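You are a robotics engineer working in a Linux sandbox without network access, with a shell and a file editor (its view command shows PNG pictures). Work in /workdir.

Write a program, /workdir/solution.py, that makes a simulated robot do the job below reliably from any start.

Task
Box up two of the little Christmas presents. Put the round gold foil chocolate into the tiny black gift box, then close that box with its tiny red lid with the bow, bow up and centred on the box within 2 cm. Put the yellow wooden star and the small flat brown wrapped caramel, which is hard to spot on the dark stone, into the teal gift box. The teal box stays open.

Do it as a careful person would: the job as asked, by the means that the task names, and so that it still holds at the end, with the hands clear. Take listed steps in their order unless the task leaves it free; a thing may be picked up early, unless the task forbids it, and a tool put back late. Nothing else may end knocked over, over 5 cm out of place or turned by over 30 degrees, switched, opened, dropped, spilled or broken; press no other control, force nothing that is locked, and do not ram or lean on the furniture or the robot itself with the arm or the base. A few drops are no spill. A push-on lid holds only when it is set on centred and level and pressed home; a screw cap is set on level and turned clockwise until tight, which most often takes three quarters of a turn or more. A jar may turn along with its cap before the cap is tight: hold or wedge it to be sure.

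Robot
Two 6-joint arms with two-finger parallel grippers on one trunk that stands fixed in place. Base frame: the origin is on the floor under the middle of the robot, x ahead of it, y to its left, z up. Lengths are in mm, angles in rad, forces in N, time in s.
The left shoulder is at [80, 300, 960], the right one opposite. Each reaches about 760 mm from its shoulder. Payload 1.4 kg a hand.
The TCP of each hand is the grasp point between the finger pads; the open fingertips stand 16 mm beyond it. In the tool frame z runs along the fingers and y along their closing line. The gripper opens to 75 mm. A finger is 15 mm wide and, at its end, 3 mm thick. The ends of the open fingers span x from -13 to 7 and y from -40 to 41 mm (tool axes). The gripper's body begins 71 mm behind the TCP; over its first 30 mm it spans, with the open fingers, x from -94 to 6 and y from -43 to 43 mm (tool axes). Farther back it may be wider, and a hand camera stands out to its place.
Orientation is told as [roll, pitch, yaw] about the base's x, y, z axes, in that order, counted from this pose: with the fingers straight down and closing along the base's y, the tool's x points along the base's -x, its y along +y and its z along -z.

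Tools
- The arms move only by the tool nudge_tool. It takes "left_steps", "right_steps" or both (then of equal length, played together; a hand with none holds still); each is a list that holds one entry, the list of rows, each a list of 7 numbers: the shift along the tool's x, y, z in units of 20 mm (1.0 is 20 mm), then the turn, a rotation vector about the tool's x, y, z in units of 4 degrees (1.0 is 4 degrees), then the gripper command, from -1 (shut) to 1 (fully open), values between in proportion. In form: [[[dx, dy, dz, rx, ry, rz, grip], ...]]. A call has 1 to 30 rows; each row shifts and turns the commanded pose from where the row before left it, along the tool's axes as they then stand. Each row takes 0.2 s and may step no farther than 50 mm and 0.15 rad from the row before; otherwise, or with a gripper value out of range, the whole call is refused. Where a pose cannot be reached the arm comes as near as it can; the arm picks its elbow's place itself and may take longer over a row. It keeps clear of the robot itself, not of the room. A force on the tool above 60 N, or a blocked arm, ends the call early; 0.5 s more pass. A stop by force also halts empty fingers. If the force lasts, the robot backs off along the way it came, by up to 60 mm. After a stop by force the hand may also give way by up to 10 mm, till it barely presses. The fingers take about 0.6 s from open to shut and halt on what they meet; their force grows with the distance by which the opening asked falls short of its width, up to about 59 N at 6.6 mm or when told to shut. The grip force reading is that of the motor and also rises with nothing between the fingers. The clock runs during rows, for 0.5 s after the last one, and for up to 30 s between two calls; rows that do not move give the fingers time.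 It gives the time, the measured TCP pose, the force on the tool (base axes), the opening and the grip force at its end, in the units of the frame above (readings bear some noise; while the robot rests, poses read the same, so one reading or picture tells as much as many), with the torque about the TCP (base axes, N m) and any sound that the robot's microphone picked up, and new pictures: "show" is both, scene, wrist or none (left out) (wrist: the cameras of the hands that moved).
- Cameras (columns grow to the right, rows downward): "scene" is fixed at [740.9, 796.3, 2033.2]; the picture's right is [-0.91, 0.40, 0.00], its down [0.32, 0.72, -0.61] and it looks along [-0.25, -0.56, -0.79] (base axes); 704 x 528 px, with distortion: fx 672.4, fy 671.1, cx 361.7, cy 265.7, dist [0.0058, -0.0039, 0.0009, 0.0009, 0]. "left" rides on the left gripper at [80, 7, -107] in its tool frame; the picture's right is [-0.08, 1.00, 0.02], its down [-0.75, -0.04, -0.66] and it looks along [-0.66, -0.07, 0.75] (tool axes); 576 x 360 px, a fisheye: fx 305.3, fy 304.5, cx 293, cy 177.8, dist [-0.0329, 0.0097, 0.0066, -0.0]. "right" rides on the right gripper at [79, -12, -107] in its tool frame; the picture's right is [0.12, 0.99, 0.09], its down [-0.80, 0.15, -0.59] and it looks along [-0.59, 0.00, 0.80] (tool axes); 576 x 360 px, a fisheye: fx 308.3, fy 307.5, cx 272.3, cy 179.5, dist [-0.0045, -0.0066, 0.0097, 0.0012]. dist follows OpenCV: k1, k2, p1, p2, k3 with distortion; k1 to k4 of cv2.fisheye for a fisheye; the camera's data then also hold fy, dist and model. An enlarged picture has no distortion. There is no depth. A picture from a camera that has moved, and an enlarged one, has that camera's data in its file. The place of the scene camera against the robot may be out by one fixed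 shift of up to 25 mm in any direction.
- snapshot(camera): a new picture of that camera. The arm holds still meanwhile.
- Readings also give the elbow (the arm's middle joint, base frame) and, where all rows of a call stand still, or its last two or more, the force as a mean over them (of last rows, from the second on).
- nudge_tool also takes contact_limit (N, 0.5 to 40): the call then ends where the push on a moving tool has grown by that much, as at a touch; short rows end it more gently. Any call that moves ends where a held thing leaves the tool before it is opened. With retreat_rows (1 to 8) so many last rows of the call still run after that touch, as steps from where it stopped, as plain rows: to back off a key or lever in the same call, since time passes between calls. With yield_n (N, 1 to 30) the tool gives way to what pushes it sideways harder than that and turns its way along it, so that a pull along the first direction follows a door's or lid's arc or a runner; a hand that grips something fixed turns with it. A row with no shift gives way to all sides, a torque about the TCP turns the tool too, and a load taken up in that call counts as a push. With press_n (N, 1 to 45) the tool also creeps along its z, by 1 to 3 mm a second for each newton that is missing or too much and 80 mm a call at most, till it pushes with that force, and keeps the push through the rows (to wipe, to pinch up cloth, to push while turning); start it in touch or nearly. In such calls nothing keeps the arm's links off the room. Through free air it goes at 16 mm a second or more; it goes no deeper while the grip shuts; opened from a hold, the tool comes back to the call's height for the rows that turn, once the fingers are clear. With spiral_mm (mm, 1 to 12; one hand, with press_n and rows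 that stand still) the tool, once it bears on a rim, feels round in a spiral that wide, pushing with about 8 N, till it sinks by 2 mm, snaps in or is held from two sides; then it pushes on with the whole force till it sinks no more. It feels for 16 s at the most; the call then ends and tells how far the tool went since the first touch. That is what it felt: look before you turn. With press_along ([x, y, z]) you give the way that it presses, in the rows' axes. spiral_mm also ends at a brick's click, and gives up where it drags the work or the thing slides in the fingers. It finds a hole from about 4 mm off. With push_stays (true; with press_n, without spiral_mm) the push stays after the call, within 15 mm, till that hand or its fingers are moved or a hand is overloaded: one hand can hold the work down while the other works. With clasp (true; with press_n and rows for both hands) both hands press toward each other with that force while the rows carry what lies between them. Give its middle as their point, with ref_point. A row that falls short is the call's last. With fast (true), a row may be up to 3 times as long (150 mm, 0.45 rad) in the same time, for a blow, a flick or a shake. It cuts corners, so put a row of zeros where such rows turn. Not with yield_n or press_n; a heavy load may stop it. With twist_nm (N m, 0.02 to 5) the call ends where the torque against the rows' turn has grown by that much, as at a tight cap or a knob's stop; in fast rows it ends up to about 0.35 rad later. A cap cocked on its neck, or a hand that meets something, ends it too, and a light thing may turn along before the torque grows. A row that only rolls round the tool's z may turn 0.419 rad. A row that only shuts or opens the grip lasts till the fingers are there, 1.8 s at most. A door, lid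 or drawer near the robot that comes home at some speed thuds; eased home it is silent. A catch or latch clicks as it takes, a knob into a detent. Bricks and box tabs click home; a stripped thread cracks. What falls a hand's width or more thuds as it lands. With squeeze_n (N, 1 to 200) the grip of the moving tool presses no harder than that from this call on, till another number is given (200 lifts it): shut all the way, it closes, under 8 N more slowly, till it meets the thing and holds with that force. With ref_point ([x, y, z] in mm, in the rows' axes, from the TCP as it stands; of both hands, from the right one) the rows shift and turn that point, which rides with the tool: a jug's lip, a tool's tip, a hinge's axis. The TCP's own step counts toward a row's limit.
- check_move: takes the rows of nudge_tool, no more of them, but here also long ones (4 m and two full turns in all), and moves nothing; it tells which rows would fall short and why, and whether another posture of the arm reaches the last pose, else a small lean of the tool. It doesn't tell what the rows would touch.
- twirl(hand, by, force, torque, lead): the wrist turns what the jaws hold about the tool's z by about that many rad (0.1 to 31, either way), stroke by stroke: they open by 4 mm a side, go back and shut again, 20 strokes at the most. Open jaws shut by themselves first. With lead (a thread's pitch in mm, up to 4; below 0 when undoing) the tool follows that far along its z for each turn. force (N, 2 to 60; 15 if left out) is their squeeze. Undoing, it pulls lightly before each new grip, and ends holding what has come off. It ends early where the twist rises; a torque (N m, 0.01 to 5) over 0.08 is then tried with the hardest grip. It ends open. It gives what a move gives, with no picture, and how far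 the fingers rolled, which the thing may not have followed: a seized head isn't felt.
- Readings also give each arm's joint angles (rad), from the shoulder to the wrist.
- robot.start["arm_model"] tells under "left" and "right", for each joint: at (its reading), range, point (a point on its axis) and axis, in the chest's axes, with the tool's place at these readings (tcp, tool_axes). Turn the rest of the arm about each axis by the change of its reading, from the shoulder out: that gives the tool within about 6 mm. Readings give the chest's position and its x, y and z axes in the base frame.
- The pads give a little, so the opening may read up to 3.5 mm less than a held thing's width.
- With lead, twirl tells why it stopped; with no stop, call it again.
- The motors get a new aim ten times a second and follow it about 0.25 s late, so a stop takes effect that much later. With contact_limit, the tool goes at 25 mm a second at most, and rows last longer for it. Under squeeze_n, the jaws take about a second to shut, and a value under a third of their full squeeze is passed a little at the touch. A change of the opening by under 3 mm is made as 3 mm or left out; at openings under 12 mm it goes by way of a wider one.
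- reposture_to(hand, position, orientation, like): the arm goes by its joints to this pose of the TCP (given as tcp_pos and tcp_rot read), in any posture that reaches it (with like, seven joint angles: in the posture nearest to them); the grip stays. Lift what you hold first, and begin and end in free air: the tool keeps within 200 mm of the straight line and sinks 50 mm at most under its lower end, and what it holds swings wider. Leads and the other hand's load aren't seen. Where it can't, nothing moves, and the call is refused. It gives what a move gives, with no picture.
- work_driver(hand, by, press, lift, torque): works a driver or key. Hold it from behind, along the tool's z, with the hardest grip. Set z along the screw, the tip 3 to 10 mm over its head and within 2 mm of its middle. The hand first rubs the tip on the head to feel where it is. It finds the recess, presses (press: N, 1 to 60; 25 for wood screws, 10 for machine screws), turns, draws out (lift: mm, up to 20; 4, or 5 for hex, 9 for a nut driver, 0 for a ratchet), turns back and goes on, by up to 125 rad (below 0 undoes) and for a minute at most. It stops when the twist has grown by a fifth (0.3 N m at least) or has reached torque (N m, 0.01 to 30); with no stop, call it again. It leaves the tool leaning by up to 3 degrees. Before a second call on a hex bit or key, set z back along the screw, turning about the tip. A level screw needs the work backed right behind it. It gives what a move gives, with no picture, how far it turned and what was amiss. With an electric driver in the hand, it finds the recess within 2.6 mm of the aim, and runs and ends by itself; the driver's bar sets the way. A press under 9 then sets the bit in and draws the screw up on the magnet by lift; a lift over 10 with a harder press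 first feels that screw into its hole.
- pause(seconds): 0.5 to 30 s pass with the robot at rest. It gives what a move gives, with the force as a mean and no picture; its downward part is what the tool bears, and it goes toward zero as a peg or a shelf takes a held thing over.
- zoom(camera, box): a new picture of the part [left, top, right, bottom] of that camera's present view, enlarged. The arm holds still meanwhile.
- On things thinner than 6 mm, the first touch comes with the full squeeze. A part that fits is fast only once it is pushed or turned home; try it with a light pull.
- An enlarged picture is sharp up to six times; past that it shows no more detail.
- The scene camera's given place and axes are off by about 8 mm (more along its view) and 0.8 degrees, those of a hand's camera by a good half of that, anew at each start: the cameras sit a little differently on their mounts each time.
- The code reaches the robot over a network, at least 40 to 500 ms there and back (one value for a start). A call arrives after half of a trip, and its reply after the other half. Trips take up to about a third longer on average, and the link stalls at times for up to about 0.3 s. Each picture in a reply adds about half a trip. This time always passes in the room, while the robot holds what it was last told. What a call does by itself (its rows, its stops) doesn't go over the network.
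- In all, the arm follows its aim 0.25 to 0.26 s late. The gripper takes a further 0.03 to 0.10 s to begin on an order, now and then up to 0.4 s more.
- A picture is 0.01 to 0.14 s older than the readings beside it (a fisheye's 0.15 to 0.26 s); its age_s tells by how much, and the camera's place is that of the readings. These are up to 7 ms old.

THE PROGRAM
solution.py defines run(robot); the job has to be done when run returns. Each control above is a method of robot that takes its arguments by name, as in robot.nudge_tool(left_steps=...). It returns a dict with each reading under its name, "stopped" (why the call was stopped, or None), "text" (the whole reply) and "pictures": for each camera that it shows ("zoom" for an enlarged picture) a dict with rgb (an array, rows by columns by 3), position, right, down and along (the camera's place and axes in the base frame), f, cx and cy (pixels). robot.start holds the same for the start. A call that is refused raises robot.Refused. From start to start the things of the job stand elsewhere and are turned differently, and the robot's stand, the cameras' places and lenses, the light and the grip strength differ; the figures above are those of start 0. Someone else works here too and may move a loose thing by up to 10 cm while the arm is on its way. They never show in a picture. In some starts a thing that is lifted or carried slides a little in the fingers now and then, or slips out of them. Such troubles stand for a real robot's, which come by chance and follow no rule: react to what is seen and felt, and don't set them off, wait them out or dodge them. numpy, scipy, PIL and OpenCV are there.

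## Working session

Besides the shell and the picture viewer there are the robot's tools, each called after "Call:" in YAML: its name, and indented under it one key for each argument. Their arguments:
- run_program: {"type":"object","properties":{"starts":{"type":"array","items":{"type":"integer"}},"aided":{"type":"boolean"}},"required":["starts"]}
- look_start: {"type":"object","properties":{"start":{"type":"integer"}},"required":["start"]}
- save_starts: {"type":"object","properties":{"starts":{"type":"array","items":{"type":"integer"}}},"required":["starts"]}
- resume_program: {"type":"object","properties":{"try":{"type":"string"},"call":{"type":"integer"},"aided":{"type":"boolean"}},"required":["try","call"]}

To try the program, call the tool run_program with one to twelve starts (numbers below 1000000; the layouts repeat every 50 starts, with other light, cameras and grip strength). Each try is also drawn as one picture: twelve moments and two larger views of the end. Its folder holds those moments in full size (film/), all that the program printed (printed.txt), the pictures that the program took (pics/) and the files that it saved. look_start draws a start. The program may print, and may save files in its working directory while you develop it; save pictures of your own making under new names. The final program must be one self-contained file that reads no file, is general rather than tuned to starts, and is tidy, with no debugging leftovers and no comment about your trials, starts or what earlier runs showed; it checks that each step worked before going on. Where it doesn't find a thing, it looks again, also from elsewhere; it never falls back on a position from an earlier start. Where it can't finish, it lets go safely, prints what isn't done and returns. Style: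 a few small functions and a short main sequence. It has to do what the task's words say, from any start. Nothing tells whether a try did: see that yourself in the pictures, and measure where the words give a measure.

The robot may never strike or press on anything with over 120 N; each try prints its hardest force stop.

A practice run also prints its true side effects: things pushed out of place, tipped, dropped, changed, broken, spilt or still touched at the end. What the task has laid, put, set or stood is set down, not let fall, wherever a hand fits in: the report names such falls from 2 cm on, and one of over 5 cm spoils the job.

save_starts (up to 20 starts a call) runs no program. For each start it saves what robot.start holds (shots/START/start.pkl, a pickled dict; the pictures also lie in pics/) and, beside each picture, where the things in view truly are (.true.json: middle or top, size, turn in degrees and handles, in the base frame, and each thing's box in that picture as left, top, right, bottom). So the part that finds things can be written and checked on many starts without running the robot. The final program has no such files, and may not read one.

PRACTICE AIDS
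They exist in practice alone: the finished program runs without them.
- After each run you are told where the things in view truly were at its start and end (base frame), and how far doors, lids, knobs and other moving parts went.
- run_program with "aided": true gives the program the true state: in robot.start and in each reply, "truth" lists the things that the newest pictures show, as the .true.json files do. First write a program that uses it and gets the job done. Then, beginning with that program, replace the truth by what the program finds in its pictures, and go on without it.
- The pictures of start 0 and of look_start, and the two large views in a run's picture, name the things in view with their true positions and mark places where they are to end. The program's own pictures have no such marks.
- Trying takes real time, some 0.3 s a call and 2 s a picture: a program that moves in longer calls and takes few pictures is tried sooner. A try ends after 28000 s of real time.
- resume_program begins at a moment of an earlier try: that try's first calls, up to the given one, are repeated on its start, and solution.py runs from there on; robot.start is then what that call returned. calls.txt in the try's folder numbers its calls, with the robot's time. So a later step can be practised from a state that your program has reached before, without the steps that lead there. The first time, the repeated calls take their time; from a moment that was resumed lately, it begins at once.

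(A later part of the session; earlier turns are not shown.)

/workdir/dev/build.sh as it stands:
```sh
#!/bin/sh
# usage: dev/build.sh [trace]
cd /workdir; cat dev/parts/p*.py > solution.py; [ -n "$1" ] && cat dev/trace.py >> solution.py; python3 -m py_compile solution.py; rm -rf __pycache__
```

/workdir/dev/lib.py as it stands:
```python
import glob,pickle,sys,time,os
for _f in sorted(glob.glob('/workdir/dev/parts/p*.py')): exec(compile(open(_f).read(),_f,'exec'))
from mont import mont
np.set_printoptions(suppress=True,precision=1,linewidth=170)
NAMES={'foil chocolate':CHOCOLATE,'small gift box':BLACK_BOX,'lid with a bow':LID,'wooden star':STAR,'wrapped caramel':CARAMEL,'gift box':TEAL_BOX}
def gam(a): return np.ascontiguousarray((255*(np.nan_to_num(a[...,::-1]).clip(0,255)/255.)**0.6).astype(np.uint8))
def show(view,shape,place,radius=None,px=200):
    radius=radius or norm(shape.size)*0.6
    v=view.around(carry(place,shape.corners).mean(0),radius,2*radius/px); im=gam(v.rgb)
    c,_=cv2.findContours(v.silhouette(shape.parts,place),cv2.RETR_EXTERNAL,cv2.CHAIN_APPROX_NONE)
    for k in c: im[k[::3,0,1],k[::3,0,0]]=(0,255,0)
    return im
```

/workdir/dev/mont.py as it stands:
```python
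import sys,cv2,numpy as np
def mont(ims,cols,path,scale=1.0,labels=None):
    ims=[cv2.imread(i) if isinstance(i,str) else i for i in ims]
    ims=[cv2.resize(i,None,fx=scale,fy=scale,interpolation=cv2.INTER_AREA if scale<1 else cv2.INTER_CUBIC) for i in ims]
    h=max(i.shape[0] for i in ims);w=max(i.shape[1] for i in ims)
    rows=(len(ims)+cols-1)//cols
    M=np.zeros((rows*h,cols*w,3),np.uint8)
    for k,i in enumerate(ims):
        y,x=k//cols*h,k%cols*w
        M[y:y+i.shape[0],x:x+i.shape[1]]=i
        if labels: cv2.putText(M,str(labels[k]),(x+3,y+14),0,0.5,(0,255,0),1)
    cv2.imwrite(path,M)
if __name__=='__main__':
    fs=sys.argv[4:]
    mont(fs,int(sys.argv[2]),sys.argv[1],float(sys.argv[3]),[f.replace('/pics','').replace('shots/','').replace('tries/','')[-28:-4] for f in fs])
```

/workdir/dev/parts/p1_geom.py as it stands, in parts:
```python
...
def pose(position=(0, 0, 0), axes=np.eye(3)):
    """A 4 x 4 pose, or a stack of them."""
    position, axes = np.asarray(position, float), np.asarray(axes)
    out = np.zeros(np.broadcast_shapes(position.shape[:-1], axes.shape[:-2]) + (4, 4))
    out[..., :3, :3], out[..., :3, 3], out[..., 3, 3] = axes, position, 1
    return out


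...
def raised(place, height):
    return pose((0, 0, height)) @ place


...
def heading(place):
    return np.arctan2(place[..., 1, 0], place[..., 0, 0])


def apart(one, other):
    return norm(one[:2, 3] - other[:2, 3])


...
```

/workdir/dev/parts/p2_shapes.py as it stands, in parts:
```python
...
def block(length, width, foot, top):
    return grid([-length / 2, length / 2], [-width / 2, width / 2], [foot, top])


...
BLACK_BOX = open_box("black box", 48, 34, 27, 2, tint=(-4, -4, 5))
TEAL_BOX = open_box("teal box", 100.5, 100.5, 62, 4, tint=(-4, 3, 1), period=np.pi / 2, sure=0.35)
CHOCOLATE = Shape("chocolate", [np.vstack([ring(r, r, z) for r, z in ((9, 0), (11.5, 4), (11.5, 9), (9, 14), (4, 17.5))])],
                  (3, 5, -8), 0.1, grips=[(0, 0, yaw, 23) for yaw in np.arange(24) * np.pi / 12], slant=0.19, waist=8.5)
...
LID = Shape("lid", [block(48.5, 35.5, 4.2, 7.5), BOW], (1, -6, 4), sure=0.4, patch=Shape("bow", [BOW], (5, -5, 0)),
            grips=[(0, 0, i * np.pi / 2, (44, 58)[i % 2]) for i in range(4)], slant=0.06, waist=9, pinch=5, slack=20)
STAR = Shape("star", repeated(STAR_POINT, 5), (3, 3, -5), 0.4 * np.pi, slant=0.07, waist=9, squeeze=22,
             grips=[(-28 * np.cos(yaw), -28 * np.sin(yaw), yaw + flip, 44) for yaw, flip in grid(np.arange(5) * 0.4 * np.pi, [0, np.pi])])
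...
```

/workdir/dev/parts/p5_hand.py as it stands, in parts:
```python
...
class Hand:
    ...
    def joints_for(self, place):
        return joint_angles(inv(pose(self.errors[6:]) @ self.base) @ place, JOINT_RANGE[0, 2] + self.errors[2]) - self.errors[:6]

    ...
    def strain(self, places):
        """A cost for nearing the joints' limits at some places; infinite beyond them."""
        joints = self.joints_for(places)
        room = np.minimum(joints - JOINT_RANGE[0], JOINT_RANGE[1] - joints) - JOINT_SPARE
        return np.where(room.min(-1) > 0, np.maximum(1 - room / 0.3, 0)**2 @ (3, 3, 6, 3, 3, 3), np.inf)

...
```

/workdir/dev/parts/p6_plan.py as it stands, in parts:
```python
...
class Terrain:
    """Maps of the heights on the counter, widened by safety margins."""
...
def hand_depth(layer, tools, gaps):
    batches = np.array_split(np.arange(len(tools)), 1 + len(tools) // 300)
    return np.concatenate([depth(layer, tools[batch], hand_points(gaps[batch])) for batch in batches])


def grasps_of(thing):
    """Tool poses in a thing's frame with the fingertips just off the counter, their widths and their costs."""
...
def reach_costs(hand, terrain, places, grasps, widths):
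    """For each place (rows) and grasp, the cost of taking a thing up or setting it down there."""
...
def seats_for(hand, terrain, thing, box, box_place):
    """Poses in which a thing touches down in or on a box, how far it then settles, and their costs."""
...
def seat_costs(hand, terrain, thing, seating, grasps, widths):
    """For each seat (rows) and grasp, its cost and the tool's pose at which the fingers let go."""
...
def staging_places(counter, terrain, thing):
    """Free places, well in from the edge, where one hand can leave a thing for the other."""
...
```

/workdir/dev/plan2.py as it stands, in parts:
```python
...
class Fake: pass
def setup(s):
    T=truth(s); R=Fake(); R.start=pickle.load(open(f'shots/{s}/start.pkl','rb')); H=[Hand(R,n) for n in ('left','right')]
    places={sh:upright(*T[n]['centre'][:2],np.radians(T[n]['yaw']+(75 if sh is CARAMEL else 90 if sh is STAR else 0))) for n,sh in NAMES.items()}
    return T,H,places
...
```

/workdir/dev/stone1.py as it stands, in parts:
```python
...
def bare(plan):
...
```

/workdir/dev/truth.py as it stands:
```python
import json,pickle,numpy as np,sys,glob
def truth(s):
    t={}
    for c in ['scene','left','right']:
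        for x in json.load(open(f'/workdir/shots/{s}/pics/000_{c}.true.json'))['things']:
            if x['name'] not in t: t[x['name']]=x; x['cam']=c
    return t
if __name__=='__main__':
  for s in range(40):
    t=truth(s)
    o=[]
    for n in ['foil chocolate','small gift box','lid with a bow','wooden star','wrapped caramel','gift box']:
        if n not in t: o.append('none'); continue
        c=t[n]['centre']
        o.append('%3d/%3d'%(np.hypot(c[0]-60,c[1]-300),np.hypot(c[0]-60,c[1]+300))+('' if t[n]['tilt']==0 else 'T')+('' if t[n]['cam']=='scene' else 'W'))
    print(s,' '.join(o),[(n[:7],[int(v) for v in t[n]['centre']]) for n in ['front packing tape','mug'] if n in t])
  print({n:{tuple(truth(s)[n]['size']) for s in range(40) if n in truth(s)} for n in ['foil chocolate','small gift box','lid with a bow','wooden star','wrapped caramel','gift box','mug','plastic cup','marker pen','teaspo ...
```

```bash
cd /workdir && cat dev/parts/p3* dev/parts/p4*; cat dev/trace.py; cat dev/plan1.py; tail -60 solution.py
```

```text
# ---------------------------------------------------------------- pictures

@dataclass
class View:
    """A picture without distortion. Wholly black pixels count as unseen."""
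    rgb: np.ndarray
    lens: np.ndarray
    place: np.ndarray

    @classmethod
    def of(cls, picture):
        lens = np.array([[picture["f"], 0, picture["cx"]], [0, picture["f"], picture["cy"]], [0, 0, 1]])
        axes = Rotation.from_matrix(np.c_[picture["right"], picture["down"], picture["along"]]).as_matrix()
        return cls(np.maximum(picture["rgb"], 1).astype(np.uint8), lens, pose(picture["position"], axes))

    def moved(self, step):
        return replace(self, place=shifted(self.place, np.asarray(step)))

    def seen_from(self, frame):
        return replace(self, place=frame @ self.place)

    def project(self, points):
        ahead = (np.asarray(points) - self.place[:3, 3]) @ self.place[:3, :3] @ self.lens.T
        return ahead[..., :2] / np.maximum(ahead[..., 2:], 1)

    def ground(self, pixels):
        rays = np.c_[pixels, np.ones(len(pixels))] @ inv(self.lens).T @ self.place[:3, :3].T
        return self.place[:3, 3] - rays * (self.place[2, 3] / rays[:, 2:])

    def at_height(self, place, z):
        """The place at another height that lies on the same line of sight."""
        ray = self.place[:3, 3] - place[:3, 3]
        return pose(ray * (z - place[2, 3]) / ray[2]) @ place

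    def sees(self, points):
        return ndimage.map_coordinates(self.rgb[..., 0], self.project(points).T[::-1], order=0) > 0

    def from_above(self, corner, size, cell):
        """The picture laid out on the counter, with x along rows and y down columns."""
        to_pixel = self.lens @ inv(self.place)[:3] @ [[cell, 0, corner[0]], [0, cell, corner[1]], [0, 0, 0], [0, 0, 1]]
        columns, rows = np.round(np.asarray(size) / cell).astype(int)
        plan = cv2.warpPerspective(self.rgb, to_pixel, (columns, rows), flags=cv2.INTER_LINEAR | cv2.WARP_INVERSE_MAP)
        plan[to_pixel[2, 0] * np.arange(columns) + to_pixel[2, 1] * np.arange(rows)[:, None] < -to_pixel[2, 2]] = 0
        return plan

    def around(self, point, radius, cell):
        """A small square view centred on a point, where a pixel spans `cell` mm."""
        ray = (point - self.place[:3, 3]) @ self.place[:3, :3]
        axes = Rotation.from_euler("YX", [np.arctan2(ray[0], ray[2]), -np.arcsin(ray[1] / norm(ray))]).as_matrix()
        size = int(2 * radius / cell)
        lens = np.array([[norm(ray) / cell, 0, size / 2], [0, norm(ray) / cell, size / 2], [0, 0, 1]])
        fine = int(np.clip(np.ceil(self.lens[0, 0] / lens[0, 0]), 1, 4))
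        shrink = np.array([[1, 0, (1 - fine) / 2], [0, 1, (1 - fine) / 2], [0, 0, fine]])
        rgb = cv2.warpPerspective(self.rgb, self.lens @ axes @ inv(lens) @ shrink, (size * fine,) * 2,
                                  flags=cv2.INTER_LINEAR | cv2.WARP_INVERSE_MAP).astype(np.float32)
        rgb[rgb == 0] = np.nan
        return View(cv2.resize(rgb, (size, size), interpolation=cv2.INTER_AREA), lens, self.place @ pose(axes=axes))

    def silhouette(self, parts, place):
        mask = np.zeros(self.rgb.shape[:2], np.uint8)
        for part in parts:
            corners = np.clip(self.project(carry(place, part)), -8000, 8000)
            cv2.fillConvexPoly(mask, cv2.convexHull(np.round(corners * 16).astype(np.int32)), 1, shift=4)
        return mask

    def without(self, parts, place=pose(), margin=9):
        """The view with something that stands in the way blacked out."""
        hidden = cv2.dilate(self.silhouette(parts, place), np.ones((margin, margin)))
        return replace(self, rgb=self.rgb * (1 - hidden[..., None]))


def colours(view, part, place):
    """Log red and blue against green for each square millimetre of a part; NaN around it."""
    view = view.around(carry(place, part).mean(0), norm(np.ptp(part, axis=0)) / 2 + 3, 1.0)
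    tone = np.log(cv2.GaussianBlur(view.rgb, (3, 3), 0) + 5)
    return np.where(view.silhouette([part], place)[..., None], tone[..., ::2] - tone[..., 1:2], np.nan)


def area_of(colour, view, part, place):
    """How many square millimetres of a part show a colour."""
    alike = norm(colours(view, part, place) - colour, axis=2) < 0.2 + 0.25 * norm(colour)
    return cv2.morphologyEx(np.uint8(alike), cv2.MORPH_OPEN, np.ones((3, 3))).sum()


def unchanged(before, after, shape, place):
    """How alike the edges on a thing run in two views of one camera (0 to 1), or None if too little of it shows."""
    def directions(view):
        view = view.around(carry(place, shape.corners).mean(0), norm(shape.size) / 2 + 5, 1.0)
        down, across = np.gradient(cv2.GaussianBlur(np.log(view.rgb + 8), (5, 5), 0.9), axis=(0, 1))
        return np.sum((across + 1j * down)**2, 2)[cv2.dilate(view.silhouette(shape.parts, place), None) > 0]
    edges = np.array([directions(before), directions(after)])
    seen = np.isfinite(edges).all(0)
    one, other = edges[:, seen] / (abs(edges[:, seen]) + 0.003)
    return np.vdot(one, other).real / (norm(one) * norm(other)) if seen.mean() > 0.2 else None


def sample(image, pixels):
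    return cv2.remap(image, pixels.astype(np.float32), None, cv2.INTER_LINEAR, borderValue=np.nan)


class Contrast:
    """Scores how well a shape's outline parts its own tint from the ground, near one place of a view."""

    def __init__(self, view, shape, place, leeway, reach):
        self.shape, cell = shape, reach / 2
        middle = carry(place, shape.corners).mean(0)
        self.view = view.around(middle, 1.15 * norm(shape.size) / 2 + leeway + 3 * reach, cell)
        self.tint = cv2.GaussianBlur(np.log(self.view.rgb + 5) @ np.float32(shape.tint), (5, 5), 1.1)

    def outline(self, place, count):
        contours, _ = cv2.findContours(self.view.silhouette(self.shape.parts, place), cv2.RETR_EXTERNAL, cv2.CHAIN_APPROX_NONE)
        contours = [c[:, 0] for c in contours] or [np.zeros((1, 2))]
        points = np.vstack(contours)
        along = np.vstack([np.roll(c, -3, 0) - np.roll(c, 3, 0) for c in contours])
        inward = along[:, ::-1] * (1, -1) / (norm(along, axis=1, keepdims=True) + 1e-6)
        every = max(1, len(points) // count)
        return points[::every], inward[::every]

    def score(self, place, shifts=np.zeros((1, 2)), count=1000):
        """From 0 (nothing there) toward 1, for each shift of the outline in pixels."""
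        points, inward = self.outline(place, count)
        points = points + shifts[:, None]
        rise = sample(self.tint, points + 2 * inward) - sample(self.tint, points - 2 * inward)
        seen = np.isfinite(rise).sum(1)
        return np.nansum(rise / (1 + abs(rise)), 1) / np.maximum(seen, 0.6 * len(inward))


def showing(views, shape, place):
    """How clearly the views show a shape at a place."""
    return np.mean([Contrast(view, part, place, 0, 1.5).score(place) for view in views for part in (shape, shape.patch) if part])


def fit(views, shape, place, ways=SLIDE_AND_TURN, reaches=(3.0, 1.2, 0.5), leash=np.inf):
    """Refine a pose along some ways, each a shift and a rotation vector. Returns it with its score."""
    ways, start = np.asarray(ways) * np.repeat([1, 2 / norm(shape.size)], 3), place[:3, 3]

    def misfit(x):
        moved = shifted(place, x @ ways)
        return (norm(moved[:3, 3] - start) / leash)**2 - np.mean([judge.score(moved) for judge in judges])
    for reach in reaches:
        judges = [Contrast(view, part, place, 3 * reach, reach) for view in views for part in (shape, shape.patch) if part]
        simplex = np.vstack([np.zeros(len(ways)), reach * np.eye(len(ways))])
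        best = minimize(misfit, simplex[0], method="Nelder-Mead", options=dict(initial_simplex=simplex, xatol=0.1 * reach, fatol=0.01))
        place = shifted(place, best.x @ ways)
    return place, showing(views, shape, place)


def search(view, shape, spots, keep=5):
    """The best places and scores for a shape standing at any of the spots (x, y), best first."""
    if not len(spots):
        return []
    tile = 0.1 * norm(view.place[:3, 3] - np.r_[spots.mean(0), 0])
    tiles = np.floor((spots - spots.min(0)) / tile) @ (1, 1000)
    yaws = np.linspace(0, shape.period, int(np.ceil(shape.period * shape.radius / 6)), endpoint=False)
    rough = []
    for key in np.unique(tiles):
        group = np.c_[spots[tiles == key], np.full(np.sum(tiles == key), shape.size[2] / 2)]
        middle = group.mean(0)
        judge = Contrast(view, shape.patch or shape, upright(*middle[:2], 0), tile, 3.0)
        shifts = judge.view.project(group) - judge.view.project(middle)
        scores = np.array([judge.score(upright(*middle[:2], yaw), shifts, 30) for yaw in yaws])
        yaw, spot = np.unravel_index(scores.argmax(), scores.shape)
        rough.append((upright(*group[spot, :2], yaws[yaw]), scores.max()))
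    rough.sort(key=lambda found: -found[1])
    return sorted((fit([view], shape, place) for place, _ in rough[:keep]), key=lambda found: -found[1])


# ---------------------------------------------------------------- the counter

def grain(view, corner, size):
    """The stone's fine speckle seen from above, at even strength; 0 where unseen."""
    plan = view.from_above(corner, size, GRAIN_CELL)
    grey = np.log(plan.mean(2, dtype=np.float32) + 6)
    speckle = cv2.GaussianBlur(grey, (0, 0), 1.0) - cv2.GaussianBlur(grey, (0, 0), 3.5)
    speckle /= np.sqrt(cv2.GaussianBlur(speckle**2, (0, 0), 5)) + 0.004
    return speckle * cv2.erode(plan.all(2).astype(np.uint8), np.ones((13, 13)))


def match_grain(view, stone, leeway, patch=48, span=432):
    """Rows of x, y where the view puts a patch of stone and x, y where the map has it."""
    start = ((view.place[:2, 3] + 130 * view.place[:2, 2] - MAP_CORNER) / GRAIN_CELL).astype(int) - span // 2
    seen = grain(view, MAP_CORNER + start * GRAIN_CELL, [span * GRAIN_CELL] * 2)
    known = cv2.warpAffine(stone, np.c_[np.eye(2), leeway - start], (span + 2 * leeway,) * 2)
    pairs = []
    for i, j in grid(*[np.arange(0, span - patch + 1, patch // 2)] * 2):
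        piece, wide = seen[j:j + patch, i:i + patch], patch + 2 * leeway
        if np.mean(piece != 0) < 0.75:
            continue
        likeness = cv2.matchTemplate(known[j:j + wide, i:i + wide], piece, cv2.TM_CCORR) / patch**2
        _, peak, _, (x, y) = cv2.minMaxLoc(likeness)
        if peak > 0.12 and 0 < min(x, y) and max(x, y) < 2 * leeway:
            before, after = likeness[[y, y - 1], [x - 1, x]], likeness[[y, y + 1], [x + 1, x]]
            shift = np.array([x, y]) - leeway + (before - after) / (2 * (before + after) - 4 * peak)
            middle = MAP_CORNER + (start + (i, j) + (patch - 1) / 2) * GRAIN_CELL
            pairs.append([*middle, *(middle + shift * GRAIN_CELL)])
    return np.reshape(pairs, (-1, 4))


def register(view, stone, leeways, doubt):
    """Find a hand camera's place from the grain. Returns the view, points and their pixels, or None."""
    guess, spread = view, doubt / MM_PER_STEP
    for leeway in leeways:
        pairs = match_grain(view, stone, leeway)
        if len(pairs) >= 8:
            model = cv2.estimateAffine2D if leeway > 20 else cv2.findHomography
            _, agree = model(pairs[:, :2].copy(), pairs[:, 2:].copy(), method=cv2.RANSAC,
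                             ransacReprojThreshold=0.7 + leeway / 30, maxIters=20000)
            pairs = pairs[agree.ravel() > 0]
        if len(pairs) < 8:
            return None
        pixels, points = view.project(np.insert(pairs[:, :2], 2, 0, 1)), np.insert(pairs[:, 2:], 2, 0, 1)

        def misfit(step):
            return np.r_[(guess.moved(step).project(points) - pixels).ravel(), step / spread]
        view = guess.moved(least_squares(misfit, np.zeros(6), loss="soft_l1", x_scale=spread).x)
    return (view, points, pixels) if len(points) >= 14 else None


def disc(radius):
    return cv2.getStructuringElement(cv2.MORPH_ELLIPSE, (2 * int(radius) + 1,) * 2)


def on_map(layer, points):
    """The values of a map, one cell to the millimetre, under some points."""
    cells = np.clip(points[..., :2] - MAP_CORNER + 0.5, 0, MAP_SIZE - 1).astype(np.int32)
    return layer[cells[..., 1], cells[..., 0]]


def bare_stone(view):
    """A map of the empty counter: the largest area that no clear edge crosses."""
    plan = replace(view, rgb=cv2.blur(view.rgb, (3, 3))).from_above(MAP_CORNER, MAP_SIZE, 1)
    tone = cv2.GaussianBlur(np.log(cv2.medianBlur(plan, 7) + np.float32(20)), (0, 0), 1)
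    slope = cv2.morphologyEx(3 * tone - 2 * tone.mean(2, keepdims=True), cv2.MORPH_GRADIENT, disc(2)).max(2)
    count, edges, stats, _ = cv2.connectedComponentsWithStats(np.uint8(slope > 0.14))
    clear = (ndimage.maximum(slope, edges, range(count)) > 0.28) & (stats[:, cv2.CC_STAT_AREA] > 120)
    count, areas = cv2.connectedComponents(cv2.erode(np.uint8(~clear[edges] & plan.all(2)), disc(5)))
    shares = np.bincount(on_map(areas, grid(range(520, 720, 4), range(-200, 200, 4))), minlength=count + 1)
    return cv2.dilate(np.uint8(areas == 1 + shares[1:].argmax()), disc(5))


class Counter:
    """The scene camera's picture of the counter. Its top is the plane z = 0 of all places."""

    def __init__(self, robot):
        self.robot = robot
        camera = View.of(robot.start["pictures"]["scene"])
        self.view = View(camera.rgb.repeat(4, 0).repeat(4, 1), np.diag([4, 4, 1]) @ camera.lens,
                         raised(camera.place, -COUNTER_HEIGHT))
        self.photograph()

    def photograph(self):
        """Piece a sharp picture of the working area together from enlarged tiles."""
        rgb = np.zeros_like(self.view.rgb)
        tile = np.array(rgb.shape[1::-1]) // 16
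        area = self.view.project(grid(np.arange(330, 830, 10), np.arange(-560, 541, 10), [0]))
        for corner in grid(range(4), range(4)):
            if np.all(area // (4 * tile) == corner, 1).sum() > 15:
                box = np.r_[corner * tile, (corner + 1) * tile].tolist()
                part = View.of(self.robot.zoom(camera="scene", box=box)["pictures"]["zoom"])
                to_whole = self.view.lens @ inv(part.lens) @ [[1, 0, -2], [0, 1, -2], [0, 0, 1]]
                cv2.warpAffine(cv2.copyMakeBorder(part.rgb, 2, 2, 2, 2, cv2.BORDER_REPLICATE), to_whole[:2],
                               rgb.shape[1::-1], rgb, cv2.INTER_LINEAR, cv2.BORDER_TRANSPARENT)
        self.adopt(replace(self.view, rgb=rgb))

    def close_up(self, points):
        """A new enlarged view of the surroundings of some points."""
        half = np.array([88, 66])
        middle = np.clip(self.view.project(points).mean(0) // 4, half, np.array(self.view.rgb.shape[1::-1]) // 4 - half)
        picture = self.robot.zoom(camera="scene", box=np.r_[middle - half, middle + half].astype(int).tolist())
        return replace(View.of(picture["pictures"]["zoom"]), place=self.view.place)

    def adopt(self, view):
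        self.view, self.stone, self.bare = view, grain(view, MAP_CORNER, MAP_SIZE), bare_stone(view)

    def extend(self, view):
        """Add the grain that a hand's camera sees nearby and the scene camera does not."""
        near = cv2.circle(np.zeros_like(self.stone), np.int32((view.place[:2, 3] - MAP_CORNER) / GRAIN_CELL), 420, 1, -1)
        self.stone = np.where(self.stone == 0, near * grain(view, MAP_CORNER, MAP_SIZE), self.stone)

    def register(self, view, lost=False):
        """Like register; for a camera that may be lost, many other tilts of it are tried too."""
        tries = [(view, (16, 5), 2), (view, (50, 14, 5), 3)]
        if lost:
            tilts = sorted(grid([0, 1, -1, 2, -2], [0, 1, -1], [0, 1.5, -1.5]), key=norm)
            tries = [(view.moved(np.r_[0, 0, 0, 0.07 * view.place[:3, :3] @ tilt]), (80, 14, 5), 25) for tilt in tilts]
        return next(filter(None, (register(guess, self.stone, *how) for guess, *how in tries)), None)

    def level(self, fixes):
        """Correct the scene camera's tilt, so that it lays the grain out as the hands' registered views do."""
        middle = pose((550, 0, 0))

        def tilted(angles):
            return replace(self.view, place=middle @ turn("x", angles[0]) @ turn("y", angles[1]) @ inv(middle) @ self.view.place)

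        def misfit(x):
            return np.concatenate([(view.moved(step).ground(pixels) - tilted(x).ground(self.view.project(points))).ravel()
                                   for (view, points, pixels), step in zip(fixes, x[2:].reshape(-1, 6))] + [5 * x[:2]])
        self.adopt(tilted(least_squares(misfit, np.zeros(2 + 6 * len(fixes)), loss="soft_l1", f_scale=0.15, x_scale="jac").x))

    def islands(self, shape):
        """The spots where something of about this shape's size stands, with bare stone around it."""
        rim = disc(shape.radius + 22) - np.pad(disc(shape.radius + 14), 8)
        around = cv2.filter2D(np.float32(self.bare), -1, rim / rim.sum(), borderType=cv2.BORDER_CONSTANT)
        spots = grid(range(340, 830, 3), range(-560, 560, 3), [shape.size[2] / 2])
        seen = self.view.ground(self.view.project(spots))
        return spots[(on_map(cv2.dilate(self.bare, disc(5)), seen) == 0) & (on_map(around, seen) > 0.35), :2]

    def find(self, shape, others, last=None, earlier=None):
        """The likeliest place of a thing on the counter, away from the others, or None.

        Out of sight, it stays at its last place. What an earlier view already shows elsewhere is another thing.
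        """
        view, spots = self.view.without(placed(others), margin=3), self.islands(shape)
        spots = spots[view.sees(np.insert(spots, 2, shape.size[2] / 2, 1))]

        def merit(found):
            place, score = found
            judge = Contrast(self.view, shape, place, 10, 3.0)
            points, inward = judge.outline(place, 60)
            outside, inside = (on_map(self.bare, judge.view.ground(points + way * inward)) for way in (-7, 2))
            return score + 0.4 * np.mean(outside > inside)
        if last is not None and view.sees(carry(last, shape.skin)).mean() < 0.8:
            return fit([view], shape, view.at_height(last, 0), SLIDE[:2], leash=20)[0]
        seen = search(view, shape, spots, 7)
        if earlier:
            seen = [found for found in seen if (unchanged(earlier, view, shape, found[0]) or 0) < 0.55]
        if last is not None:
            seen.append(fit([view], shape, view.at_height(last, 0)))
        seen = [found for found in seen if found[1] > shape.sure]
        return max(seen, key=merit)[0] if seen else None

    def clutter(self, places):
        """A map of how high the things that are no part of the job can be, judged by their outlines."""
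        view = self.view.without([carry(place, shape.corners) for shape, place in places.items()], margin=45)
        front = ndimage.minimum_filter1d(np.where(self.bare.any(1), self.bare.argmax(1), MAP_SIZE[0]), 121)
        covered = np.uint8((self.bare == 0) & (np.arange(MAP_SIZE[0]) > front[:, None] + 15))
        unknown = covered * view.from_above(MAP_CORNER, MAP_SIZE, 1).all(2)
        heights = np.float32(18) * cv2.morphologyEx(unknown, cv2.MORPH_OPEN, disc(6))
        column = cv2.morphologyEx(unknown, cv2.MORPH_OPEN, disc(25))
        for height in range(10, 190, 10):
            spread = view.place[2, 3] / (view.place[2, 3] - height)
            shadow = np.c_[spread * np.eye(2), (1 - spread) * (view.place[:2, 3] - MAP_CORNER)]
            column &= cv2.warpAffine(covered, shadow, covered.shape[::-1], flags=cv2.WARP_INVERSE_MAP, borderValue=1)
            heights[column > 0] = height + 10
        return heights




# ======== dev tracing
import pickle, time as _time, traceback
np.set_printoptions(suppress=True, precision=1, linewidth=170)
CLOSE = False
LOG = {'looks': [], 'scenes': []}
_state = {'tag': '', 'truth': {}, 'n': 0, 'reply': None}
def _short(a):
    if isinstance(a, (Shape, Hand)): return a.name
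    if isinstance(a, np.ndarray) and a.shape == (4, 4): return '[%.1f %.1f %.1f y%.0f t%.0f]' % (*a[:3, 3], np.degrees(heading(a)), np.degrees(np.arccos(min(1, abs(a[2, 2])))))
    if isinstance(a, (bool, np.bool_)) or a is None: return str(a)
    if isinstance(a, (float, int, np.floating)): return '%.3g' % a
    if isinstance(a, (tuple, list)): return '(' + ' '.join(_short(x) for x in a[:5]) + ')'
    return '.'
def _wrap(owner, name, before=False):
    f = getattr(owner, name, None) if owner else globals().get(name)
    if f is None: return
    def g(*a, **k):
        if before: _state['tag'] = name; print('#%d' % _state['n'], name, ' '.join(map(_short, a)))
        r = f(*a, **k)
        if not before: print('   ', name, ' '.join(map(_short, a)), '->', _short(r))
        return r
    setattr(owner, name, g) if owner else globals().update({name: g})
for _n in 'pick stage seat release touch_down take_stock recover look_around set_aside'.split(): _wrap(Bench, _n, True)
for _n in 'best_seat'.split(): _wrap(Bench, _n)
_wrap(None, 'plan_move')
_search = search
def search(view, shape, *a, **k):
    r = _search(view, shape, *a, **k); print('    search', shape.name, _short(r[:2])); return r
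_area = area_of
def area_of(c, *a):
    r = _area(c, *a); print('      area', c, r); return r
_cf = Bench.confirm; _show = showing
_un = unchanged
def unchanged(*a):
    r = _state['shown'] = _un(*a); return r
def _c(b, h, v, s):
    w = _show([v], s, b.places[s]); _state['shown'] = []
    try: _cf(b, h, v, s)
    finally: print('    confirm', s.name, _short(_state['shown']), 'wrist %.2f' % w)
Bench.confirm = _c
_lo = Bench.locate
def _loc(b, s):
    r = _lo(b, s); print('located', [(e[0].name[0], len(e[3][1])) for e in r]); return r
Bench.locate = _loc
_wrap(None, 'oversize')
_in = Bench.inspect
def _i(b, h, g):
    old = h.hold; _in(b, h, g)
    if h.hold is not old: print('    SLID', h.load.name, h.hold[:3, 3] - old[:3, 3])
Bench.inspect = _i
_reg = Counter.register
def _r(s, v, *a, **k):
    r = _reg(s, v, *a, **k); _state['reg'] = (len(r[1]), step_between(v.place, r[0].place)[:3]) if r else None; return r
Counter.register = _r
_glance = Hand.glance
def _g(h):
    v = _glance(h)
    LOG['looks'].append(dict(tag=_state['tag'], n=_state['n'], hand=h.name, jpg=cv2.imencode('.png', v.rgb)[1], lens=v.lens, eye=v.place, gap=h.gap, joints=h.joints, place=h.place,
                             load=h.load and h.load.name, hold=h.hold.copy(), truth=dict(_state['truth'])))
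    return v
Hand.glance = _g
_look = Bench.look
def _l(b, h, *a, **k):
    v = _look(b, h, *a, **k); LOG['looks'][-1].update(place=h.place, places={s.name: p for s, p in b.places.items()})
    if h.load and CLOSE:
        c = b.counter.close_up(h.place); LOG['looks'][-1]['close'] = dict(jpg=cv2.imencode('.png', c.rgb)[1], lens=c.lens, place=c.place)
    print('      look%d' % (len(LOG['looks']) - 1), _short(h.place), 'reg', *(_state['reg'] or ['NONE'])); return v
Bench.look = _l
_grip = Hand.grip
def _gr(h, o, **k):
    _grip(h, o, **k); print('    grip %.1f -> gap %.1f force %.1f' % (o, h.gap, _state['reply'][h.name + '_grip_force']), _short(h.place))
Hand.grip = _gr
_ff = Hand.find_fingers
def _f(h): _ff(h); print('mount', h.name, h.mount[:3, 3])
Hand.find_fingers = _f
_ts = Bench.take_stock
def _t(b, *a, **k):
    try: return _ts(b, *a, **k)
    finally:
        v = b.counter.view; LOG['scenes'].append(dict(jpg=cv2.imencode('.png', v.rgb)[1], lens=v.lens, place=v.place, n=_state['n'], places={s.name: p for s, p in b.places.items()}, colours={s.name: c for s, c in b.colours.items()}))
        print('  stock', *[s.name + '*' * (s in b.packed) + _short(p) for s, p in b.places.items()])
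Bench.take_stock = _t
_si = Setback.__init__
def _s(e, *a): _si(e, *a); print('SETBACK #%d' % _state['n'], *a); _state['backs'] = _state.get('backs', '') + '#%d %s; ' % (_state['n'], a[0][:60])
Setback.__init__ = _s
class _Spy:
    def __init__(s, r): s._r = r
    def __getattr__(s, n):
        f = getattr(s._r, n)
        if n in ('start', 'Refused'): return f
        def g(**k):
            r = f(**k); _state['n'] += 1
            if n == 'nudge_tool': _state['reply'] = r
            _state['truth'] = {t['name']: t for t in r.get('truth', [])}
            return r
        return g
_run = run
def run(robot):
    t0 = _time.time()
    try: _run(_Spy(robot))
    except Exception: traceback.print_exc(); print('CRASH')
    pickle.dump(LOG, open('log.pkl', 'wb')); print(' ' * 2600, _state.get('backs', ''), 'real %.0f s cpu %.0f' % (_time.time() - t0, _time.process_time()))
import sys; sys.path.insert(0,'dev')
from lib import *
from truth import truth
class Fake: pass
def desc(g):
    return 'lean%3d sl%3d'%(np.degrees(np.arctan2(-g[2,0],-g[2,2])),np.degrees(np.arcsin(g[2,1])))
for s in map(int,sys.argv[1:]):
    T=truth(s); R=Fake(); R.start=pickle.load(open(f'shots/{s}/start.pkl','rb')); H=[Hand(R,n) for n in ('left','right')]
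    places={sh:upright(*T[n]['centre'][:2],np.radians(T[n]['yaw']+(75 if sh is CARAMEL else 90 if sh is STAR else 0))) for n,sh in NAMES.items()}
    C=Fake(); C.bare=np.zeros((1320,630),np.uint8); C.bare[:,int(min(p[0,3] for p in places.values())-40-280):]=1
    cl=np.zeros((1320,630),np.float32)
    if 'front packing tape' in T: c=T['front packing tape']['centre']; cl[:int(c[1]+660+115),int(c[0]-280):]=170
    if 'mug' in T: c=T['mug']['centre']; cv2.circle(cl,(int(c[0]-280),int(c[1]+660)),50,100,-1)
    terr=lambda thing,box=None:Terrain(cl,{k:v for k,v in places.items() if k is not thing},box)
    o='%2d'%s; t0=time.time()
    for thing,box in ((CHOCOLATE,BLACK_BOX),(LID,BLACK_BOX),(STAR,TEAL_BOX),(CARAMEL,TEAL_BOX)):
        o+=' | '
        try:
            for i in range(3):
                h,g,w,st=plan_move(H,C,terr,thing,box,places)
                if st is None: break
                o+=h.name[0]+'(%s)>'%desc(g); places[thing]=st
            t=terr(thing,box); S=seats_for(h,t,thing,box,places[box]); c,tl=seat_costs(h,t,thing,S,g[None],np.array([w])); k=c.argmin()
            o+='%s %s f%2d c%.1f'%(h.name[0],desc(g),(tl[k,0]@inv(g)-S[0][k])[2,3]+S[1][k],c.min()); places[thing]=upright(*S[0][k][:2,3],heading(S[0][k]),2)
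        except Setback as e: o+='NONE'
    print(o,'%.0fs'%(time.time()-t0),flush=True)
        for hand in self.hands:
            for _ in range(2):
                if hand.load:
                    self.attempt(self.set_aside, hand)
            hand.load = None
            if hand.place[2, 3] < 80:
                self.attempt(hand.grip, hand.gap + GRASP_ROOM)
                self.attempt(self.rise, hand, 50)

    def attempt(self, step, *arguments):
        """Run a step and tell whether it went through."""
        try:
            step(*arguments)
        except (Setback, self.robot.Refused) as setback:
            print("Setback:", setback)
            return False
        return True

    def pack(self, thing):
        """Move a thing until it is seen to be where it belongs."""
        for _ in range(MOVES):
            if thing in self.packed:
                return
            if not self.attempt(self.move, thing):
                self.recover()
            self.attempt(self.survey)


def run(robot):
    bench = Bench(robot)
    if bench.attempt(bench.calibrate) and bench.attempt(bench.survey):
        bench.pack(CHOCOLATE)
        if CHOCOLATE in bench.packed:
            bench.pack(LID)
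        bench.pack(STAR)
        bench.pack(CARAMEL)
    for thing, box in BOX_OF.items():
        if thing not in bench.packed:
            print(f"Not done: the {thing.name} is not {'on' if thing is LID else 'in'} the {box.name}.")

def run(robot):
    np.set_printoptions(suppress=True, precision=1, linewidth=170)
    b = Bench(robot); b.calibrate(); b.survey(); T = b.terrain(); out = ''
    for h in b.hands:
        cam = h.glance().place[:3, 3]; out += '\n%s cam %s given %s' % (h.name[0], cam, cam - h.mount[:3, 3])
        for lean, z0, z1 in ((57, 46, 0), (25, 32, 0)):
            tools = np.array([upright(x, y, h.bearing((x, y)), z0) @ turn('y', np.pi - np.radians(lean)) for x, y in grid(range(480, 720, 10), h.side * np.arange(-60, 440, 20))])
            pts = hand_points(20)
            c = h.strain(tools) + np.maximum(depth(T.wide, tools, pts) + 3, 0) + 100 * (on_map(cv2.erode(b.counter.bare, disc(20)), carry(tools, [[100, 0, -110], [0, 0, 16]])).min(1) == 0)
            if c.min() > 8: out += ' none'; continue
            tool = tools[c.argmin()]; h.opening = 20; b.hover(h, tool, 40); b.look(h); h.steer(h.above(tool, 15)); b.look(h); h.steer(tool); b.look(h)
            zs = [h.place[2, 3]]
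            for k in range(14):
                h.follow([h.lifted(h.aim, -3)], 7); zs.append(h.place[2, 3])
                if k > 2 and zs[-3] - zs[-1] < 1.5: break
            n = len(h.fixes); e = h.errors.copy(); b.look(h); p = h.place
            out += '\n  lean %.1f dz %s tip %.1f cam %.1f model %.1f%s' % (np.degrees(np.arccos(-p[2, 2])), -np.diff(zs)[-6:], carry(p, FINGER)[:, 2].min(), carry(p, [cam])[0, 2], carry(p, HOUSING[2])[:, 2].min(), ' NOREG' * np.allclose(e, h.errors))
            b.rise(h, 50)
        b.park(h)
    print(out)
```

```bash
cd /workdir && python3 - <<'E'
import sys; sys.path.insert(0,'dev'); from ed import ed
ed('p2','block(37, 62, -17.5, 17.5))]','block(18, 62, -17.5, 17.5))]',
 'def finger_parts(gap, sections=4):','def finger_parts(gap):','for i in range(sections) for side','for i in range(len(cuts) - 1) for side')
ed('p0','41, 46, 50, 52])','41, 46, 50, 52, 54])')
E
dev/build.sh; cat dev/lib.py | head -20; cat dev/plan2.py; cat runs/026*/*/printed.txt 2>/dev/null | tail -20; ls; python3 dev/plan1.py 5 14 26 30 22 18
```

```text
import glob,pickle,sys,time,os
for _f in sorted(glob.glob('/workdir/dev/parts/p*.py')): exec(compile(open(_f).read(),_f,'exec'))
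from mont import mont
np.set_printoptions(suppress=True,precision=1,linewidth=170)
NAMES={'foil chocolate':CHOCOLATE,'small gift box':BLACK_BOX,'lid with a bow':LID,'wooden star':STAR,'wrapped caramel':CARAMEL,'gift box':TEAL_BOX}
def gam(a): return np.ascontiguousarray((255*(np.nan_to_num(a[...,::-1]).clip(0,255)/255.)**0.6).astype(np.uint8))
def show(view,shape,place,radius=None,px=200):
    radius=radius or norm(shape.size)*0.6
    v=view.around(carry(place,shape.corners).mean(0),radius,2*radius/px); im=gam(v.rgb)
    c,_=cv2.findContours(v.silhouette(shape.parts,place),cv2.RETR_EXTERNAL,cv2.CHAIN_APPROX_NONE)
    for k in c: im[k[::3,0,1],k[::3,0,0]]=(0,255,0)
    return im
import sys; sys.path.insert(0,'dev')
from lib import *
from truth import truth
class Fake: pass
def setup(s):
    T=truth(s); R=Fake(); R.start=pickle.load(open(f'shots/{s}/start.pkl','rb')); H=[Hand(R,n) for n in ('left','right')]
    places={sh:upright(*T[n]['centre'][:2],np.radians(T[n]['yaw']+(75 if sh is CARAMEL else 90 if sh is STAR else 0))) for n,sh in NAMES.items()}
    return T,H,places
if __name__=='__main__':
  rows=[]
  for s in range(40):
    T,H,P=setup(s)
    for sh,p in P.items():
        r=[apart(p,h.base) for h in H]; h=H[np.argmin(r)]; per=np.pi/2 if sh in(LID,BLACK_BOX) else sh.period
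        rows.append((sh.name,min(r),s,np.degrees((heading(p)-h.bearing(p[:3,3])+per/2)%per-per/2)))
  for sh in P: print(sh.name,' '.join('%d:r%.0f/%.0f'%(s,r,y) for n,r,s,y in sorted([x for x in rows if x[0]==sh.name],key=lambda x:-x[1])[:9]))
  print([x for x in rows if x[2] in(36,14)])
dev
pics
runs
shots
solution.py
start0
view
 5 | r lean 54 sl-10 f14 c3.8 | l(lean 45 sl  0)>r lean 52 sl  0 f 0 c2.5 | r(lean 27 sl  0)>l(lean 52 sl  0)>l lean 35 sl  0 f21 c8.0 | l lean 27 sl  0 f15 c5.1 11s
14 | r lean 35 sl  0 f16 c2.4 | r(lean 45 sl -3)>r lean 27 sl  0 f 0 c0.0 | l lean 27 sl  0 f14 c2.5 | r(lean 40 sl  0)>l lean 40 sl  0 f 8 c1.0 10s
26 | r lean 52 sl  0 f13 c3.7 | l lean 54 sl  0 f 0 c6.7 | NONE | l lean 50 sl  0 f31 c12.0 6s
30 | NONE | r lean 45 sl  0 f 0 c0.0 | l lean 20 sl  0 f23 c15.1 | l lean 35 sl  0 f20 c8.2 6s
22 | r lean 27 sl  0 f10 c1.3 | r lean 35 sl  0 f 0 c0.2 | l(lean 40 sl  0)>l lean 27 sl  0 f27 c19.3 | l lean 40 sl  0 f24 c12.5 9s
18 | l lean 40 sl  0 f12 c3.5 | l(lean 45 sl  0)>r lean 45 sl  0 f 0 c0.0 | r(lean 50 sl  0)>l lean 45 sl -4 f23 c7.6 | l lean 54 sl -9 f19 c4.2 10s
```

```bash
cd /workdir && python3 dev/plan2.py; cat > /tmp/a.py <<'E'
import sys; sys.path.insert(0,'dev')
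from plan2 import *
for s,thing in ((26,STAR),(30,CHOCOLATE),(14,LID)):
    T,H,P=setup(s)
    print(s,{k.name:(v[:2,3].round().tolist(),round(np.degrees(heading(v)))) for k,v in P.items()})
    g,w,a=grasps_of(thing)
    for h in H:
        u=P[thing][:3,3]-h.base[:3,3]; u[2]=0; r=norm(u); u/=r
        for d in range(0,200,2):
            st=h.strain(pose(-u*d)@P[thing]@g)
            if np.isfinite(st).any():
                k=np.argmin(st); print(h.name,round(r),'short',d,'lean',np.degrees(np.arctan2(-g[k][2,0],-g[k][2,2])),'slant',np.degrees(np.arcsin(g[k][2,1])),h.joints_for(pose(-u*d)@P[thing]@g[k])*57.3); break
E
python3 /tmp/a.py
```

```text
chocolate 30:r706/-0 1:r654/0 5:r642/-2 11:r618/-1 26:r615/1 7:r602/1 18:r592/-3 25:r586/1 36:r581/-2
black box 5:r656/-27 26:r638/-26 13:r637/36 28:r618/-24 23:r611/43 34:r599/20 1:r592/1 30:r582/-39 10:r565/29
lid 14:r650/10 11:r629/-28 35:r624/-9 1:r607/-25 31:r604/-18 7:r597/-8 28:r595/-3 27:r574/-25 15:r569/30
star 26:r690/6 19:r663/-36 22:r638/14 2:r618/30 18:r589/-3 28:r588/-26 9:r581/27 32:r515/29 34:r510/25
caramel 24:r619/54 23:r618/54 35:r608/1 22:r594/39 2:r593/-31 10:r568/56 19:r565/12 36:r559/-66 28:r554/-67
teal box 22:r722/15 30:r692/-10 13:r684/18 31:r679/2 5:r671/17 19:r671/36 35:r667/44 1:r662/30 18:r659/-27
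[('chocolate', np.float64(537.0335185069922), 14, np.float64(-0.10427368564237718)), ('black box', np.float64(513.3439392843749), 14, np.float64(2.4773687288288873)), ('lid', np.float64(650.1730538864249), 14, np.float64(9.678024340463017)), ('star', np.float64(498.0250997690779), 14, np.float64(-31.57523950199964)), ('caramel', np.float64(551.837838499681), 14, np.float64(-86.80752021303773)), ('teal box', np.float64(572.5451947226525), 14, np.float64(-16.604450746004904)), ('chocolate', np.float64(581.188437600061), 36, np.float64(-1.9817244549590294)), ('black box', np.float64(517.8233289453074), 36, np.float64(37.058326704571236)), ('lid', np.float64(409.0990100208017), 36, np.float64(18.580200394075526)), ('star', np.float64(430.04185842775814), 36, np.float64(-29.799424113317542)), ('caramel', np.float64(559.456879482235), 36, np.float64(-66.49190102823155)), ('teal box', np.float64(458.21501503115326), 36, np.float64(36.63594069829344))]
26 {'chocolate': ([652.0, -132.0], -23), 'black box': ([654.0, -66.0], 86), 'lid': ([547.0, 390.0], -30), 'star': ([748.0, -356.0], -143), 'caramel': ([559.0, 178.0], -71), 'teal box': ([684.0, 154.0], -42)}
right 690 short 0 lean 52.00000000000001 slant -12.032113697747288 [ -3.   55.4  34.7  37.   -4.2 -12. ]
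30 {'chocolate': ([705.0, -12.0], -68), 'black box': ([642.0, -321.0], -41), 'lid': ([525.0, -286.0], -116), 'star': ([546.0, 302.0], 106), 'caramel': ([564.0, 142.0], -7), 'teal box': ([719.0, 89.0], -28)}
left 716 short 20 lean 45.99999999999999 slant 32.65859432245693 [-25.5  65.5  17.6  43.6 -12.1  50.6]
right 706 short 10 lean 45.99999999999999 slant -32.65859432245693 [ 23.5  65.5  17.5  43.8  12.9 -51.2]
14 {'chocolate': ([579.0, -162.0], 95), 'black box': ([571.0, -349.0], 177), 'lid': ([710.0, -285.0], -79), 'star': ([558.0, 305.0], -175), 'caramel': ([527.0, 6.0], 61), 'teal box': ([612.0, 148.0], -32)}
right 650 short 0 lean 50.00000000000001 slant -10.313240312354816 [  2.1  53.1  37.3  38.8   0.2 -13.6]
```

```bash
cd /workdir && cat > /tmp/b.py <<'E'
import sys; sys.path.insert(0,'dev')
from plan2 import *
s=int(sys.argv[1]); T,H,places=setup(s); thing,box=STAR,TEAL_BOX
places[LID]=raised(places[BLACK_BOX],27); places[CHOCOLATE]=places[BLACK_BOX]
C=Fake(); C.bare=np.zeros((1320,630),np.uint8); C.bare[:,int(min(p[0,3] for p in places.values())-40-280):]=1
cl=np.zeros((1320,630),np.float32)
terrain=lambda thing,box=None:Terrain(cl,{k:v for k,v in places.items() if k is not thing},box)
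grasps, widths, awkward = grasps_of(thing)
stages = staging_places(C, terrain(thing), thing); print(np.unique(stages[:,:2,3],axis=0))
on_counter = np.concatenate([[places[thing]], stages])
reach = np.array([reach_costs(hand, terrain(thing), on_counter, grasps, widths) for hand in H])
print(reach.min(2))
at_box = terrain(thing, box)
lean=np.degrees(np.arctan2(-grasps[:,2,0],-grasps[:,2,2])).round()
for hand in H:
    S=seats_for(hand, at_box, thing, box, places[box]); print(len(S[0]), np.unique(S[1].round()))
    c,tl=seat_costs(hand, at_box, thing,S, grasps, widths); print(hand.name,apart(places[box],hand.base),[(l,c[:,lean==l].min().round(1)) for l in np.unique(lean)])
    tools=S[0][:,None]@grasps; able=np.isfinite(hand.strain(tools)); r,cc=np.nonzero(able)
    if len(r):
      f=np.maximum(hand_depth(at_box.tight,tools[able],widths[cc]+5),0)+S[1][r]; print([(l,f[lean[cc]==l].min().round()) for l in np.unique(lean[cc])])
E
python3 /tmp/b.py 26
```

```text
[[580. -20.]
 [590.  20.]
 [590.  60.]]
[[inf  0.  0.  0.  0.  0.  0.  0.  0.  0.  0.  0.  0.  0.  0.  0.  0.  0.  0.  0.  0.  0.]
 [ 0.  0.  0.  0.  0.  0.  0.  0.  0.  0.  0.  0.  0.  0.  0.  0.  0.  0.  0.  0.  0.  0.]]
541 [ 0.  7.  8.  9. 14. 15. 16. 17. 19. 20. 21. 22. 23. 24. 42. 43. 44.]
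left 640.8525571455575 [(np.float64(-20.0), np.float64(inf)), (np.float64(-10.0), np.float64(inf)), (np.float64(0.0), np.float64(30.4)), (np.float64(10.0), np.float64(12.9)), (np.float64(20.0), np.float64(12.0)), (np.float64(28.0), np.float64(5.3)), (np.float64(35.0), np.float64(7.0)), (np.float64(41.0), np.float64(3.4)), (np.float64(46.0), np.float64(6.8)), (np.float64(50.0), np.float64(9.0)), (np.float64(52.0), np.float64(9.8)), (np.float64(54.0), np.float64(9.1))]
[(np.float64(-20.0), np.float64(51.0)), (np.float64(-10.0), np.float64(50.0)), (np.float64(0.0), np.float64(35.0)), (np.float64(10.0), np.float64(22.0)), (np.float64(20.0), np.float64(21.0)), (np.float64(28.0), np.float64(16.0)), (np.float64(35.0), np.float64(17.0)), (np.float64(41.0), np.float64(17.0)), (np.float64(46.0), np.float64(22.0)), (np.float64(50.0), np.float64(20.0)), (np.float64(52.0), np.float64(22.0)), (np.float64(54.0), np.float64(24.0))]
579 [ 0.  7.  8.  9. 14. 15. 16. 17. 19. 20. 21. 22. 23. 24. 41. 42. 43. 44.]
right 771.6812813590855 [(np.float64(-20.0), np.float64(inf)), (np.float64(-10.0), np.float64(inf)), (np.float64(0.0), np.float64(inf)), (np.float64(10.0), np.float64(inf)), (np.float64(20.0), np.float64(inf)), (np.float64(28.0), np.float64(inf)), (np.float64(35.0), np.float64(inf)), (np.float64(41.0), np.float64(inf)), (np.float64(46.0), np.float64(inf)), (np.float64(50.0), np.float64(inf)), (np.float64(52.0), np.float64(inf)), (np.float64(54.0), np.float64(inf))]
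[(np.float64(28.0), np.float64(70.0)), (np.float64(35.0), np.float64(74.0)), (np.float64(41.0), np.float64(64.0)), (np.float64(46.0), np.float64(64.0)), (np.float64(50.0), np.float64(70.0)), (np.float64(52.0), np.float64(62.0)), (np.float64(54.0), np.float64(58.0))]
```

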